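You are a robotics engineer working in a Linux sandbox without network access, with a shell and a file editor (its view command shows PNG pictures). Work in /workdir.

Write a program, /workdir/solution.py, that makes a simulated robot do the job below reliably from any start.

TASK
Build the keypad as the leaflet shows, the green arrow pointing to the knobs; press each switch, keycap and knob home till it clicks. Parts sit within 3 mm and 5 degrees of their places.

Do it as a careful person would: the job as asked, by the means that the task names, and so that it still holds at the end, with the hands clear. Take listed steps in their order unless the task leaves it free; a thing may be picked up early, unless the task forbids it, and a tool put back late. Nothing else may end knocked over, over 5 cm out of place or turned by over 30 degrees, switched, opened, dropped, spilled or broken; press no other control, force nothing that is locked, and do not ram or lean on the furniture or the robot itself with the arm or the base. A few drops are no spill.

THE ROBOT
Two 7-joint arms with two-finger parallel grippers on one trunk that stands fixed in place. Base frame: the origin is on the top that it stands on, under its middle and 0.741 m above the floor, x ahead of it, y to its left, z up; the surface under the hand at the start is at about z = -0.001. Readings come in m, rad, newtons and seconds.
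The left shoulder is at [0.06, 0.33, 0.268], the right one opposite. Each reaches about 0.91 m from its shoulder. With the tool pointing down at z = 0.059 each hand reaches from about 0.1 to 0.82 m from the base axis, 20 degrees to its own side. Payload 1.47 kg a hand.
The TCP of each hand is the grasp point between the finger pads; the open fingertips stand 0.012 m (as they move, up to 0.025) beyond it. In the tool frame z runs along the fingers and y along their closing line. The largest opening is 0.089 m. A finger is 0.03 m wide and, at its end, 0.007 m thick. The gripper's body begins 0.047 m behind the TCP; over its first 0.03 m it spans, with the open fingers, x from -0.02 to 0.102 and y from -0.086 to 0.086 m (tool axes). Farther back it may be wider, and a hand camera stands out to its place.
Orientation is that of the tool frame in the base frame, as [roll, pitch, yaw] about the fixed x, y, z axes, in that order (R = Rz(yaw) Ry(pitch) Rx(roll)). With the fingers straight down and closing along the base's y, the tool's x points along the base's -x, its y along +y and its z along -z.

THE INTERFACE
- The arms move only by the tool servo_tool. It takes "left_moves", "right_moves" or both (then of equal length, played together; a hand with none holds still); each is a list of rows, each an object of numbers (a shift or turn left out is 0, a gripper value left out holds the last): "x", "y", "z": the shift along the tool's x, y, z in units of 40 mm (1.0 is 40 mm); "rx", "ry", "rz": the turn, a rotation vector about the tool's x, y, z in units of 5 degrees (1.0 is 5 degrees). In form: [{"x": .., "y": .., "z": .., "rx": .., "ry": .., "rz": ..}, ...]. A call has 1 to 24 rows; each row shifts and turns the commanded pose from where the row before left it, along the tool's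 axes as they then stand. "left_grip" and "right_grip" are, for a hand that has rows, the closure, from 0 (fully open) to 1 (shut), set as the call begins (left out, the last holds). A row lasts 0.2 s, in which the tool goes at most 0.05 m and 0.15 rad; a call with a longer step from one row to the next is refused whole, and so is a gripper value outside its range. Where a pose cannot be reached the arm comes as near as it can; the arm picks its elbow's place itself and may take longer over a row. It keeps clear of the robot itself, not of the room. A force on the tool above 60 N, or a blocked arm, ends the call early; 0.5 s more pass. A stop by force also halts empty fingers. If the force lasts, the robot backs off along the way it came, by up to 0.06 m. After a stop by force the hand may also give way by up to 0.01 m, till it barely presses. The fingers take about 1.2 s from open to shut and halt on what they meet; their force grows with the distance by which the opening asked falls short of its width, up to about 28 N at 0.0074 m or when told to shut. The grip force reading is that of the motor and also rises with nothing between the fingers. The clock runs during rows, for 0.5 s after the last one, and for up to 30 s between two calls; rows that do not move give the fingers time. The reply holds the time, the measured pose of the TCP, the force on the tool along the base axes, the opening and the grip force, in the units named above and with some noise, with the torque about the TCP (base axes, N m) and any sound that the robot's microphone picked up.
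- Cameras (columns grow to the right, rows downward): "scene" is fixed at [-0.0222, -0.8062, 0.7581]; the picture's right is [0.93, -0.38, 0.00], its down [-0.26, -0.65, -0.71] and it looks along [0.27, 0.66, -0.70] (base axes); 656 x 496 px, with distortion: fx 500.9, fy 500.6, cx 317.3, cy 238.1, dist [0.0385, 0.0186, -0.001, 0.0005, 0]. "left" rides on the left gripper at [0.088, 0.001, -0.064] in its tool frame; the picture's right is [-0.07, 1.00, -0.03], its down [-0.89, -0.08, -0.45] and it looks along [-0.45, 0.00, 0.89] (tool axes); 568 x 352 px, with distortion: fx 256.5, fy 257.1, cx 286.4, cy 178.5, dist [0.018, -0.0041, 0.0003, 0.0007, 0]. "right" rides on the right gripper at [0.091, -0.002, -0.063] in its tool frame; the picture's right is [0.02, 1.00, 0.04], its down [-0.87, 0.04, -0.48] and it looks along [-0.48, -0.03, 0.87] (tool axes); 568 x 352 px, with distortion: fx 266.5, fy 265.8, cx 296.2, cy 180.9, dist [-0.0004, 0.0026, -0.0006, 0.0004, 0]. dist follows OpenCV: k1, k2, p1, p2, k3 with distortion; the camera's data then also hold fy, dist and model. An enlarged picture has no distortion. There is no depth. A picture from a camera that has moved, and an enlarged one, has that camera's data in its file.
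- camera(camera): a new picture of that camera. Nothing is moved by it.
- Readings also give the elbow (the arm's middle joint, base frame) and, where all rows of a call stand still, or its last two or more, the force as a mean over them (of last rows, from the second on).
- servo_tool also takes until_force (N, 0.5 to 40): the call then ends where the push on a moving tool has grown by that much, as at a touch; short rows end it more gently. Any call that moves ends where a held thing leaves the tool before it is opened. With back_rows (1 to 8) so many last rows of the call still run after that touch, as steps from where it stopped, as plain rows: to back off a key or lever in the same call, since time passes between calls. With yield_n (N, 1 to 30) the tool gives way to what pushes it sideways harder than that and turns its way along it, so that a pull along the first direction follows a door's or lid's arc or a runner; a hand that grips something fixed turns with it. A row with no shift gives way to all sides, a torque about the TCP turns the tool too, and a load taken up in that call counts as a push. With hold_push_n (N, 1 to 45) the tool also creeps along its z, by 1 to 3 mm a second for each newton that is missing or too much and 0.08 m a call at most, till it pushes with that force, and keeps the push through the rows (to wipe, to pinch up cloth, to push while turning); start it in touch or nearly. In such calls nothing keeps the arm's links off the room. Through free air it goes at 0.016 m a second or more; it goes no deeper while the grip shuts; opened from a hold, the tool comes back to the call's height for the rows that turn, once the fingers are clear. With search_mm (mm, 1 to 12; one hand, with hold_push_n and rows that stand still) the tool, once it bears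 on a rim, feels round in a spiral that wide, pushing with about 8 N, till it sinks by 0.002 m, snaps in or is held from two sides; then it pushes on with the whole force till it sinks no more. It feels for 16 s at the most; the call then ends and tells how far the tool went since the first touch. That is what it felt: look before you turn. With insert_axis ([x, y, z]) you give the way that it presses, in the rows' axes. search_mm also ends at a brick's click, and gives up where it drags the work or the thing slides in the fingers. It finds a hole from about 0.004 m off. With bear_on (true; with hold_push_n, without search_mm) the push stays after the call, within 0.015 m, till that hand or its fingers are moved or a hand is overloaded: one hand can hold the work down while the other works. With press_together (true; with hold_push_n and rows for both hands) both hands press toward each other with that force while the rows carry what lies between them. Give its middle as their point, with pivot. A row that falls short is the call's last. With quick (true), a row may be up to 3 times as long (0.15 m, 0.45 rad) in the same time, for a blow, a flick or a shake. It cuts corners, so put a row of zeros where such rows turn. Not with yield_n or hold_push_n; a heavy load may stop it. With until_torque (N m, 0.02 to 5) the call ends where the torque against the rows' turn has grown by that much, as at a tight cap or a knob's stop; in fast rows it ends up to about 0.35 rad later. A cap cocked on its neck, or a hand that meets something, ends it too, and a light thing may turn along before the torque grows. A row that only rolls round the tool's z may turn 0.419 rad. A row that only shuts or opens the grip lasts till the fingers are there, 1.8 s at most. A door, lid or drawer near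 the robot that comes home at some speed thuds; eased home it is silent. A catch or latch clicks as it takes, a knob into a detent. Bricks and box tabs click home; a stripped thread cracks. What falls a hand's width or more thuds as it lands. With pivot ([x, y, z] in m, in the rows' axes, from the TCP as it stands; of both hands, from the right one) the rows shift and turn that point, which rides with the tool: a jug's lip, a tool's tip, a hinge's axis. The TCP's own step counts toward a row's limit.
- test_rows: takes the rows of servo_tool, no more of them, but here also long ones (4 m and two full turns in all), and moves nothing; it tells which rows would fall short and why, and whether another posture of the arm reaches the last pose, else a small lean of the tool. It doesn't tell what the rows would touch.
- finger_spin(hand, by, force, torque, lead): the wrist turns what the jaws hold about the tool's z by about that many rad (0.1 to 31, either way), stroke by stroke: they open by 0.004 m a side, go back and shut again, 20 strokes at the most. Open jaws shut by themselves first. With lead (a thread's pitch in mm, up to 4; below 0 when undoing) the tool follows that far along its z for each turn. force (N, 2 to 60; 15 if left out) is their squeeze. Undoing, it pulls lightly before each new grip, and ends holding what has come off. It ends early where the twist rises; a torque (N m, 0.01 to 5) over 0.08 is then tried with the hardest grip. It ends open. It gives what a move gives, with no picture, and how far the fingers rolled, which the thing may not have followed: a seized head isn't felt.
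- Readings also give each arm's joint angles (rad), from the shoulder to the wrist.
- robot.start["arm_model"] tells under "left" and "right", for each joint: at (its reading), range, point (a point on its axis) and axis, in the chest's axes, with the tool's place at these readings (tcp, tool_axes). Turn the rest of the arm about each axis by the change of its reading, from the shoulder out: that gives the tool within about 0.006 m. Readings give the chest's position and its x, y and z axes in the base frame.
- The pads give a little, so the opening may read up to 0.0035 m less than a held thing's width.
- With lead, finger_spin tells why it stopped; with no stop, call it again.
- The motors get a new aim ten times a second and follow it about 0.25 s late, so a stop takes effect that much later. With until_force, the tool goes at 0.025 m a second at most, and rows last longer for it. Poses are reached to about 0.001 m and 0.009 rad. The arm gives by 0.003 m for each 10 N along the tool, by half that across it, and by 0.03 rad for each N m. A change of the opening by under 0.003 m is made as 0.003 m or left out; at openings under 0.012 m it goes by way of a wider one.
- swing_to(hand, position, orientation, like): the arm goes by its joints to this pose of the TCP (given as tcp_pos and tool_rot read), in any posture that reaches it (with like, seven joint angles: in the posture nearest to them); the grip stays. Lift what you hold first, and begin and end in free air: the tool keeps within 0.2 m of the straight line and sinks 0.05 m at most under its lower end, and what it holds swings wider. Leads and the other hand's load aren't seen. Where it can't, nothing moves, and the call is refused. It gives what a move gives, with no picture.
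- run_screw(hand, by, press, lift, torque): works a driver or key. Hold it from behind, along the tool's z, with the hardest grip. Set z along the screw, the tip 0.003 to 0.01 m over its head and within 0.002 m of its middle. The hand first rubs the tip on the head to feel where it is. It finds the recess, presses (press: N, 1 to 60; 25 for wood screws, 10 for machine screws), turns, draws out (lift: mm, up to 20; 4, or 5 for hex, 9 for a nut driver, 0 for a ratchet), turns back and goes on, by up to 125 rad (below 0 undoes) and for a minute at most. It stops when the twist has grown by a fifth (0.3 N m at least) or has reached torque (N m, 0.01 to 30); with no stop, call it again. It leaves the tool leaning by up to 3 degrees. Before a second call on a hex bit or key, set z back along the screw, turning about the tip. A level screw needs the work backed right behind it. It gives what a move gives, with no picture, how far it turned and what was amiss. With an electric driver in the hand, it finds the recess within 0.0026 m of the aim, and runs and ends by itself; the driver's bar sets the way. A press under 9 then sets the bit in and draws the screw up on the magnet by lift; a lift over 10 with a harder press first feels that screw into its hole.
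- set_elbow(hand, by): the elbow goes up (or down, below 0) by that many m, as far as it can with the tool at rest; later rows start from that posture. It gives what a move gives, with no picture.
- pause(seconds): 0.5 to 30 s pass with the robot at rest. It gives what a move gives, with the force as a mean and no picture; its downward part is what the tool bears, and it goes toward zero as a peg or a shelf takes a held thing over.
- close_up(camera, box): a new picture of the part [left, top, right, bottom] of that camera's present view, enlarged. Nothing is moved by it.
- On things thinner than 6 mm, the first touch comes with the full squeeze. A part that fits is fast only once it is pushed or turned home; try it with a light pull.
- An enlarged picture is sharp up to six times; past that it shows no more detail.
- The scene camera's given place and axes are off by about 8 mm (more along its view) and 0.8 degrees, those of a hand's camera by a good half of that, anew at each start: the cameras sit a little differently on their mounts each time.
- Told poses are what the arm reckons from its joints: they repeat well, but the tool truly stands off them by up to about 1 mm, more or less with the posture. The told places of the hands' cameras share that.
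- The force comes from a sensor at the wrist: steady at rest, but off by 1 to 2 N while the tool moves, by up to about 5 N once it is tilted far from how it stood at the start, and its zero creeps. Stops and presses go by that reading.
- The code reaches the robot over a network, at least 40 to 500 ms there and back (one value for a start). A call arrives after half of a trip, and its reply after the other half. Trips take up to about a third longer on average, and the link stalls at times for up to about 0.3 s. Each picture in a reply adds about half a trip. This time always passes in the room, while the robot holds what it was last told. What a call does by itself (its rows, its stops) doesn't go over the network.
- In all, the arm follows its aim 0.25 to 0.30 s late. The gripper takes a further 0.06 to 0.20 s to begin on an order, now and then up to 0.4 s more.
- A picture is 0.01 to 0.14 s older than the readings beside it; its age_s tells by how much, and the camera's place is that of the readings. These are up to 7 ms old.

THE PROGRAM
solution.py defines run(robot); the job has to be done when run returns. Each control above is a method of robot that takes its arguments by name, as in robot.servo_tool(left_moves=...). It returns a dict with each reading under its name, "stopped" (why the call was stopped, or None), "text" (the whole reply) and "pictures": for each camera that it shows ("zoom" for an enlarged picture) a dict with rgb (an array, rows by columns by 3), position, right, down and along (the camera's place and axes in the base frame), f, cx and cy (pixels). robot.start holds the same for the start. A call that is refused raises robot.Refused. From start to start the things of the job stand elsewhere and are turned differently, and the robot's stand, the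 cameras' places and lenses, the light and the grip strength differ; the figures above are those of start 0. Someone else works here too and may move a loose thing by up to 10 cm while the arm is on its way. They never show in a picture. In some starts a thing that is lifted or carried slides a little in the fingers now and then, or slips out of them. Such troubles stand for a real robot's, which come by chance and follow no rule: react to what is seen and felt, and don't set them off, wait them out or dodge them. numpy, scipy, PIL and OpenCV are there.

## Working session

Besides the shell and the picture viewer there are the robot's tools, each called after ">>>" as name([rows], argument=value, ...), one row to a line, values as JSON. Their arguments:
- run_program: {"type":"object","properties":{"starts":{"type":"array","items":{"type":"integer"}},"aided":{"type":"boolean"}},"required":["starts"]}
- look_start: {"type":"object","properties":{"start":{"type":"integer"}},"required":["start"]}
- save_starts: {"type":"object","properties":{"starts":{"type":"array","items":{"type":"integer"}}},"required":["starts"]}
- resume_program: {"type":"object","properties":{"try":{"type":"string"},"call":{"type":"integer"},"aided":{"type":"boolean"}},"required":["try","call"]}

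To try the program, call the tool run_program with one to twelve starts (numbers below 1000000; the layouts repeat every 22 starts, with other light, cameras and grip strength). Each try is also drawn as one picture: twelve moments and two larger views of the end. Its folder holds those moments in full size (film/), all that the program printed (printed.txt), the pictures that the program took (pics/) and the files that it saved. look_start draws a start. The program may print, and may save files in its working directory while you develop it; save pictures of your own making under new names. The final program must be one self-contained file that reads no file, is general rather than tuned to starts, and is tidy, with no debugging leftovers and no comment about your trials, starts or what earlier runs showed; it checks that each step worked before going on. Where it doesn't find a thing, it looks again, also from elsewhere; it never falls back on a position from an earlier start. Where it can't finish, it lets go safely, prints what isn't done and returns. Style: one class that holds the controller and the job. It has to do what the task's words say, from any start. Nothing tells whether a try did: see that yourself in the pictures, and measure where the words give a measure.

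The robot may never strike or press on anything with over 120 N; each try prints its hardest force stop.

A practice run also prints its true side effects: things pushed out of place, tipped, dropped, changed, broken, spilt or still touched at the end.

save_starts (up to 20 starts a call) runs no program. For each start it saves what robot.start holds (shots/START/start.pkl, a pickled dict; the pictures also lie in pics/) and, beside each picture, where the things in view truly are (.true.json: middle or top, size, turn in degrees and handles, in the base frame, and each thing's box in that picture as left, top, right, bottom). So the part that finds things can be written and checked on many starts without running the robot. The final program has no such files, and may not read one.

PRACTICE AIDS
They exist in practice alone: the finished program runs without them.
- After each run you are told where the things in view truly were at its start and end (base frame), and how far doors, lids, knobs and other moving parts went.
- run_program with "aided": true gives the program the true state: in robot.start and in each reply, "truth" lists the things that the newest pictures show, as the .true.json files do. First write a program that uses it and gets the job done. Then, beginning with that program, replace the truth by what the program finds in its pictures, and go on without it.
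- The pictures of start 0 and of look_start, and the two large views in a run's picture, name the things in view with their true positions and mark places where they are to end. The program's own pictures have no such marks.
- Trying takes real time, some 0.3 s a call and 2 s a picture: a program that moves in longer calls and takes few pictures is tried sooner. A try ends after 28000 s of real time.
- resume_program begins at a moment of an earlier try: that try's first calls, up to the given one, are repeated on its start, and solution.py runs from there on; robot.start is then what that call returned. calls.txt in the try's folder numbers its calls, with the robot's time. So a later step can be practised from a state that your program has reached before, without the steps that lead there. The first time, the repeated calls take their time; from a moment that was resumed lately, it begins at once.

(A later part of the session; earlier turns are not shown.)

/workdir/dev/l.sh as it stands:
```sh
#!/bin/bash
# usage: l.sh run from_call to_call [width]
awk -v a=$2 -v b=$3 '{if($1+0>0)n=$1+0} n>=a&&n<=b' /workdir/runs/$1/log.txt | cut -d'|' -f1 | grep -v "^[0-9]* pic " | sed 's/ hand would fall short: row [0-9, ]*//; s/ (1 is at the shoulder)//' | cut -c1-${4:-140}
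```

View /workdir/view/a.png

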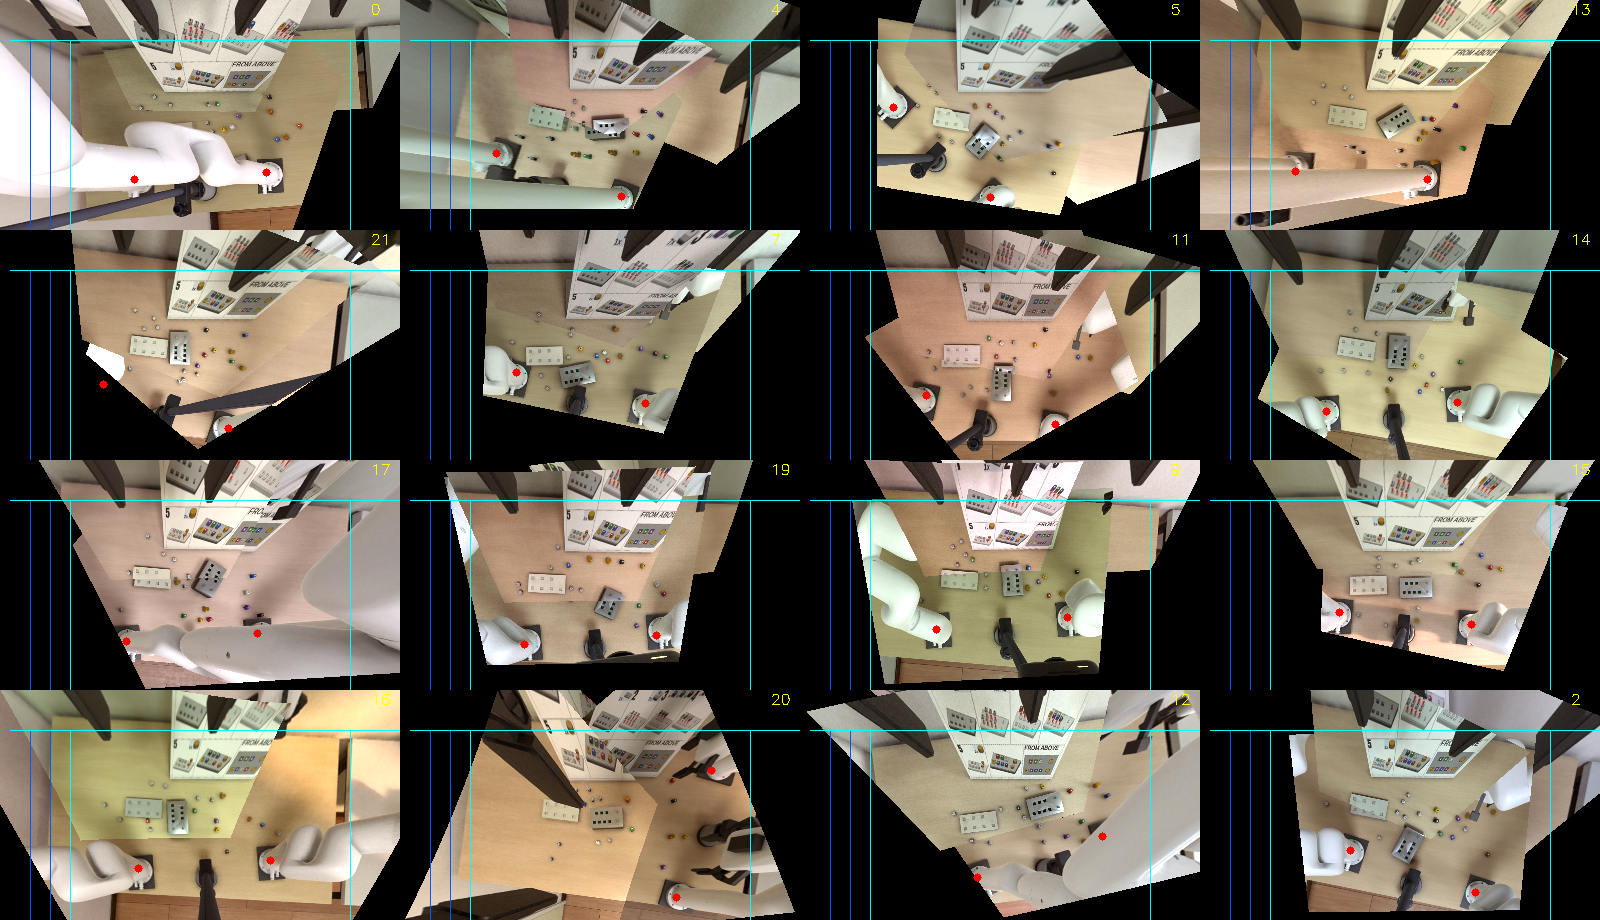

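```bash
cd /workdir && dev/l.sh 018_start95 140 156 150 | head -30; for s in 100 102 88 93; do echo == $s; grep -E "SABOTAGE|PUTDOWN|find_part.*tip.*like 0.[6-9]" runs/018_start$s/log.txt | sed 's/  # find_part//; s/\[[^]]*\]//; s/yaw [-0-9.]*//; s/SABOTAGE \([a-z]*\).*/\n[\1]/; s/like //; s/PUTDOWN \(.\).*/PUT-\1/' | tr -s ' ' | tr '\n' ' ' | sed 's/ \[/\n[/g' | cut -c1-330; echo; done; grep -h "ELBOW.*out of reach" runs/018_start*/log.txt | head -2; grep -c ELBOW runs/018*/log.txt
```

```text
140 let_go/set_opening r t185 [318.8 30.0 8.0 -65.2 54.7] F -0.2 0.3 0.5 g21.1 
141 let_go/rise r t186 [318.7 30.2 79.7 -65.2 54.7] F -0.1 0.4 0.3 g21.1 
SEEK {'switch': 1}
  # find_part switch [316.2 34.4 -5.2] yaw 24.6 like 0.96
  # find_part switch [329.2 41.1 3.9] yaw -155.2 tip 103 like 0.54
  # find_part switch [313.4 33.2 8.5] yaw 27.5 tip 139 like 0.65
  # seek_parts PARTS missing {}
SABOTAGE mended 143
145 fetch/travel r t191 [254.8 -41.8 66.4 -75.0 0.0] F -0.5 -0.1 0.1 g25.2 
  # find_part blue [254.3 -41.6 -5.2] yaw 15.0 like 0.98
147 pick/feel r t195 [255.1 -43.1 -3.8 -75.0 0.4] F 0.4 0.3 0.0 g25.2 
148 pick/set_opening r t196 [255.1 -43.1 -3.8 -75.0 0.4] F 0.2 0.2 0.2 g17.5 
149 pick/rise r t198 [255.4 -43.0 67.0 -75.0 0.4] F 0.0 -0.2 0.2 g17.5 
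151 prelude/drop r t200 [255.2 -42.2 57.3 -74.9 46.7] F 0.2 0.1 0.1 g17.5 
SABOTAGE blue 255.2 -42.2 57.3 -74.9 46.7
152 drop/set_opening r t201 [255.3 -42.2 57.2 -74.9 46.7] F 0.4 0.2 0.2 g40.1 
153 prelude/drop r t204 [255.2 -42.8 67.2 -75.0 -0.1] F 0.0 -0.3 0.0 g0.0 
SEEK {'blue': 1}
  # find_part blue [261.5 -65.7 4.5] yaw -97.7 tip 101 like 0.54
  # find_part blue [260.4 -73.9 8.2] yaw 82.1 tip 180 like 0.82
  # seek_parts PARTS missing {}
SABOTAGE invert
sabotage failed the part is not in sight and in reach
STEP 0 switch n 155 cpu 47
SETBACK fit the part is not in sight and in reach
STEP 0 switch n 155 cpu 47
SETBACK fit the part is not in sight and in reach
STEP 0 switch n 155 cpu 47
SETBACK fit the part is not in sight and in reach
STEP 0 switch n 155 cpu 47
== 100
 switch tip 139 0.62  green tip 180 0.61  red tip 180 0.60  blue tip nan 0.64 
[switch]  switch tip 103 0.84  switch tip 103 0.92 PUT-l  switch tip 103 0.61  switch tip 139 0.74 
[mended] 
[red]  red tip 101 0.92 
[invert]  red tip 101 0.96 PUT-l  red tip 101 0.74  red tip 180 0.87  red tip 180 0.95 PUT-l  red tip 101 0.90  red tip 101 0.92 PUT-l  red tip 101 0.76  red tip 180 0.60 
[mended] 
[knob]  knob tip 90 0.61  knob tip 90 0.61  knob tip 90 0.66 
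[invert]  knob tip 90 0.74  knob tip 90 0.69  knob tip 90 0.74 PUT-l  knob tip 180 0.95  knob tip 180 0.93 PUT-r  knob tip 90 0.79  knob tip 90 0.77 PUT-r 
[mended] 
[switch]  switch tip 103 0.69 
[invert]  switch tip 103 0.85 PUT-l PUT-l  switch tip 103 0.76  switch tip 103 0.91 PUT-r  switch tip 139 0.72  switch tip 139 0.68 
[mended] 

== 102
 purple tip 101 0.66  purple tip 180 0.71  yellow tip 101 0.68  yellow tip 180 0.63  black tip 180 0.63  white tip 180 0.63  knob tip 90 0.62  white tip 101 0.60  knob tip 90 0.60  red tip 101 0.62  red tip 180 0.74 
[switch]  switch tip 103 0.70  switch tip 78 0.66  switch tip 103 0.70  switch tip 78 0.81  switch tip 139 0.62  switch tip 78 0.70  switch tip 103 0.97  switch tip 78 0.72  switch tip 139 0.73  switch tip 103 0.74  switch tip 78 0.76  switch tip 139 0.81  switch tip 139 0.72  switch tip 103 0.97  switch tip 78 0.61  switch tip 
[mended] 
[white]  white tip 101 0.68  white tip 180 0.87  white tip 180 0.93  white tip 101 0.75  white tip 180 0.85  white tip 180 0.96 PUT-r  white tip 101 0.87  white tip 101 0.86 PUT-r  white tip 101 0.80  white tip 101 0.94 PUT-l  white tip 180 0.76 

== 88
 yellow tip 101 0.64  switch tip 78 0.68  black tip 101 0.65  blue tip 180 0.62  green tip 180 0.62 
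[switch]  switch tip 139 0.70  switch tip 103 0.76  switch tip 103 0.93  switch tip 103 0.74  switch tip 103 0.95 PUT-r  switch tip 139 0.64 
[mended] 
[white]  white tip 101 0.67  white tip 180 0.86 
[invert]  white tip 180 0.86 PUT-l  white tip 101 0.68  white tip 101 0.75 PUT-l 
[mended] 
[knob]  knob tip 90 0.95 
[invert]  knob tip 90 0.93 PUT-r  knob tip 90 0.94  knob tip 90 0.94 PUT-l 
[mended] 
[switch]  switch tip 103 0.88 
[invert]  switch tip 103 0.83 PUT-l  switch tip 103 0.70  switch tip 103 0.94 PUT-r  switch tip 103 0.64  switch tip 139 0.80 
[mended] PUT-l  switch tip 103 0.63  switch tip 139 0.77 PUT-r  red tip 101 0.69  red tip 180 0.68 PUT-l PUT-l PUT-l 

== 93
 red tip 101 0.70  green tip 180 0.62  switch tip 103 0.60  switch tip 139 0.76 
[switch]  switch tip 103 0.80  switch tip 139 0.75  switch tip 103 0.94 PUT-r  switch tip 139 0.64 
[mended] 
[purple]  purple tip 180 0.62  purple tip 101 0.64  purple tip nan 0.70 
[invert]  purple tip 180 0.84 PUT-r  purple tip 101 0.90  purple tip 101 0.92 PUT-r 
[mended] 
[knob] 
[mended] 
[switch]  switch tip 103 0.71  switch tip 139 0.60 
[mended] 

369 travel/make_room l t532 [427.3 429.0 161.7 15.1 0.1] F -0.7 -0.2 0.4 g21.6 ELBOW 0.072 [0.2342, 0.2391, 0.4919] [0.1989, 0.3001, 0.5301] left hand out of reach, approached as far as the arm can: row 1 | q [-2.613, -0.38, 2.131, 1.878, -2.77, -1.082, 2.777]
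464 travel/make_room l t663 [439.9 330.1 161.4 0.0 0.0] F -0.4 0.0 0.5 g21.6 ELBOW 0.049 [0.192, 0.2301, 0.5149] [0.1821, 0.31, 0.539] left hand out of reach, approached as far as the arm can: row 1 | q [-2.822, -0.258, 2.758, 1.862, -3.03, -1.042, 3.032]
runs/018_start100/log.txt:13
runs/018_start102/log.txt:6
runs/018_start108/log.txt:0
runs/018_start88/log.txt:17
runs/018_start93/log.txt:3
runs/018_start95/log.txt:1
```

```bash
cd /workdir && grep -E "PRESS" runs/018_start100/log.txt | cut -c1-120; n=$(grep -B12 -m1 "PRESS TOP" runs/018_start100/log.txt | grep -o "^[0-9]*" | head -1); dev/l.sh 018_start100 $((n-18)) $((n+12)) 120; dev/l.sh 018_start88 735 835 110 | grep -E "STEP|PUT|FAILED|pick/set|let_go/set|test" | uniq | cut -c1-110 | head -40
```

```text
  # push_home PRESS True r switch t-0 0.3 0.1 8.8 > 1.0 -0.1 -0.2
  # push_home PRESS True r switch t0 0.3 0.1 8.9 > 0.6 -0.2 0.1
  # push_home PRESS True r switch t-0 -0.3 0.6 8.8 > -0.2 0.3 0.9 push2  > 0.1 0.2 -0.1
  # push_home PRESS True r switch t0 0.3 -0.4 8.2 > -0.3 -0.6 -0.5
  # push_home PRESS True r switch t0 -0.5 0.4 9.4 > 0.1 0.2 -0.4
  # push_home PRESS True r switch t-0 -0.5 0.1 8.8 > 0.4 -0.2 -0.3
  # push_home PRESS True r switch t0 -0.1 -0.2 8.2 > -0.1 0.3 1.0 push2  > -0.3 0.2 -0.3
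  # push_home PRESS True r red t0 -0.1 0.0 7.9 > 0.1 -0.6 2.0 push4 NOCLICK > -0.6 0.6 1.6
PRESS TOP True 7
  # push_home PRESS True r green t-20 0.0 0.4 8.1 > 0.5 0.5 2.1 push4 NOCLICK > 0.7 -0.0 2.0
PRESS TOP True 6
  # push_home PRESS True r white t-1 0.1 -0.4 8.5 > 0.0 -0.4 1.8 push3 NOCLICK > 0.4 -0.9 2.1
PRESS TOP True 6
  # push_home PRESS True r yellow t-0 0.2 0.4 8.8 > -0.0 0.8 2.2 push3 NOCLICK > 1.2 -1.0 3.1
PRESS TOP True 5
  # push_home PRESS True r purple t-20 0.2 0.0 7.9 > -0.2 -0.4 2.0 push4 NOCLICK > -0.8 0.1 1.6
PRESS TOP True 7
  # push_home PRESS True r blue t-20 0.4 0.3 8.6 > 1.0 0.4 2.2 push4 NOCLICK > 0.7 0.5 1.6
PRESS TOP True 5
  # push_home PRESS True r black t0 -0.4 0.4 8.3 > -0.2 -0.3 1.9 push4 NOCLICK > -0.6 1.1 1.8
PRESS TOP True 7
  # push_home PRESS True r knob t0 0.2 0.0 13.6 > 0.4 -0.5 0.9 push3  > -0.1 0.4 -0.1
  # push_home PRESS True r knob t-20 -0.3 0.0 13.6 > 0.3 0.3 1.1 push2  > 0.2 0.6 -0.1
529 pick/set_opening r t753 [192.1 -108.1 -6.2 84.5 -0.2] F 0.1 -0.1 0.3 g18.0 
530 pick/rise r t754 [191.7 -108.3 63.8 84.4 -0.1] F 0.0 -0.2 -0.1 g18.0 
532 insert/travel r t757 [322.8 -49.8 63.3 87.4 0.1] F 0.0 -0.2 -0.1 g18.0 
  # find_held red d[-0.8 -0.5 0.8] r[0.4 0.4 0.0] like 0.89
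  # fit_case plate [299.0 -96.7 15.5] yaw -93.1 like 0.71 seen 7
535 line_up/feel r t760 [323.4 -49.5 30.7 86.6 -0.2] F -0.2 -0.1 0.1 g18.0 
  # find_held red d[-0.2 0.4 0.1] r[0.2 0.4 -0.4] like 0.94
  # fit_case plate [299.1 -96.7 15.6] yaw -93.1 like 0.74 seen 6
538 push_home/shift r t762 [324.1 -49.3 24.8 86.6 -0.2] F -0.2 -0.4 0.7 g18.0 TOUCH 
539 press/shift r t763 [324.0 -49.3 24.7 86.6 -0.2] F -1.3 -1.8 8.8 g18.0 
540 press/shift r t765 [324.2 -49.3 24.7 86.7 -0.1] F -3.6 -2.1 17.0 g18.0 
541 press/shift r t766 [324.3 -49.2 24.5 86.7 0.0] F -3.5 -2.8 23.8 g18.0 
542 ease_off/shift r t767 [322.8 -49.9 24.4 86.7 0.0] F 2.7 1.9 3.3 g18.0 
  # push_home PRESS True r red t0 -0.1 0.0 7.9 > 0.1 -0.6 2.0 push4 NOCLICK > -0.6 0.6 1.6
543 let_go/set_opening r t768 [322.9 -49.8 24.4 86.7 0.0] F 0.2 -0.2 0.3 g24.5 
544 let_go/rise r t770 [321.2 -52.1 61.6 86.7 -0.3] F -0.3 0.0 -0.1 g24.5 
546 press_top/travel r t772 [323.0 -49.6 63.9 86.7 -0.3] F -0.2 -0.2 -0.3 g0.0 
  # fit_case plate [298.9 -96.7 15.6] yaw -93.1 like 0.66 seen 7
  # find_part red [322.7 -51.3 21.4] yaw -3.0 like 0.98
549 press_top/feel r t775 [323.3 -48.9 36.5 87.2 0.3] F 0.0 -0.3 0.4 g0.0 TOUCH 
550 press/shift r t776 [324.0 -48.8 36.0 87.2 0.4] F -2.0 -0.2 8.2 g0.0 
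551 press/shift r t778 [324.0 -48.7 35.8 87.2 0.4] F -1.4 -2.6 15.3 g0.0 
552 press/shift r t779 [324.1 -48.7 35.6 87.3 0.4] F -3.7 -3.1 23.7 g0.0 
553 press/shift r t780 [324.2 -48.7 35.5 87.3 0.5] F -4.4 -4.2 28.9 g0.0 
554 press/shift r t781 [324.4 -48.7 35.4 87.3 0.6] F -4.1 -5.0 35.9 g0.0 
555 press/shift r t783 [324.0 -49.1 34.7 87.2 0.7] F -2.8 -4.5 40.3 g0.0 heard: snap 
556 ease_off/shift r t784 [321.4 -52.2 35.1 87.2 0.8] F 2.4 2.5 9.3 g0.0 
PRESS TOP True 7
557 press_top/rise r t785 [317.4 -55.7 58.8 87.2 0.2] F -0.1 -0.1 0.1 g0.0 
STEP 1 green n 557 cpu 80
559 travel/make_room r t788 [349.6 -251.8 161.8 85.2 0.1] F 0.3 0.0 0.0 g0.0 
750 let_go/set_opening l t1029 [398.7 179.7 8.4 -163.2 20.3] F -0.8 0.2 -1.0 g26.2 head pan, tilt: [-0.173, 1.
STEP 8 knob n 751 cpu 99
758 pick/set_opening l t1039 [407.1 182.5 2.9 -174.9 -0.1] F -0.9 0.0 -0.8 g20.9 head pan, tilt: [-0.173, 1.14
762 test insert/travel left(row 4: the arm would meet the other arm; short by 0.008 m and 0.017 rad; no clear 
763 test insert/travel left(row 4: the arm would meet the other arm; short by 0.008 m and 0.0 rad; no clear po
  # travel FAILED left 87.4 -215.0 27.2 137.0 -0.1
766 test insert/travel left(row 4: the arm would meet the other arm; short by 0.03 m and 0.122 rad; no clear p
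767 test insert/travel left(row 4: the arm would meet the other arm; short by 0.029 m and 0.052 rad; no clear 
  # travel FAILED left 86.9 -214.5 27.2 -43.0 -0.1
770 test insert/travel left(row 6: the arm would meet the other arm; short by 0.009 m and 0.087 rad; no clear 
771 test insert/travel left(row 6: the arm would meet the other arm; short by 0.011 m and 0.105 rad; no clear 
  # travel FAILED left 87.1 -215.1 27.2 77.0 -0.1
PUTDOWN left
779 let_go/set_opening l t1067 [407.2 181.4 3.9 107.5 -0.7] F -0.8 0.2 -1.1 g27.4 head pan, tilt: [-0.173, 1.1
STEP 8 knob n 780 cpu 100
788 pick/set_opening l t1077 [406.5 181.9 2.3 106.8 0.3] F -0.7 0.1 -0.9 g20.9 head pan, tilt: [-0.173, 1.141]
792 test insert/travel left(row 8: the arm would meet the other arm; short by 0.013 m and 0.087 rad; no clear 
793 test insert/travel left(row 8: the arm would meet the other arm; short by 0.012 m and 0.105 rad; no clear 
  # travel FAILED left 87.0 -214.3 26.6 107.0 0.3
796 test insert/travel left(row 5: the arm would meet the other arm; short by 0.032 m and 0.244 rad; no clear 
797 test insert/travel left(row 5: the arm would meet the other arm; short by 0.028 m and 0.175 rad; no clear 
798 test insert/travel left(row 3: joint 4, 7 at its end; short by 0.158 m and 0.716 rad; no clear posture rea
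  # travel FAILED left 87.3 -215.3 26.6 -73.0 0.3
801 test insert/travel left(row 7: the arm would meet the other arm; short by 0.015 m and 0.07 rad; no clear p
802 test insert/travel left(row 7: the arm would meet the other arm; short by 0.015 m and 0.052 rad; no clear 
  # travel FAILED left 86.6 -214.9 26.6 -163.0 0.3
PUTDOWN left
809 let_go/set_opening l t1096 [408.5 183.6 3.3 17.1 0.3] F -0.8 0.1 -0.8 g27.4 head pan, tilt: [-0.173, 1.141
STEP 8 knob n 810 cpu 102
817 pick/set_opening l t1105 [398.9 182.2 8.0 14.9 -20.3] F -0.6 0.3 -0.5 g20.9 head pan, tilt: [-0.173, 1.141
```

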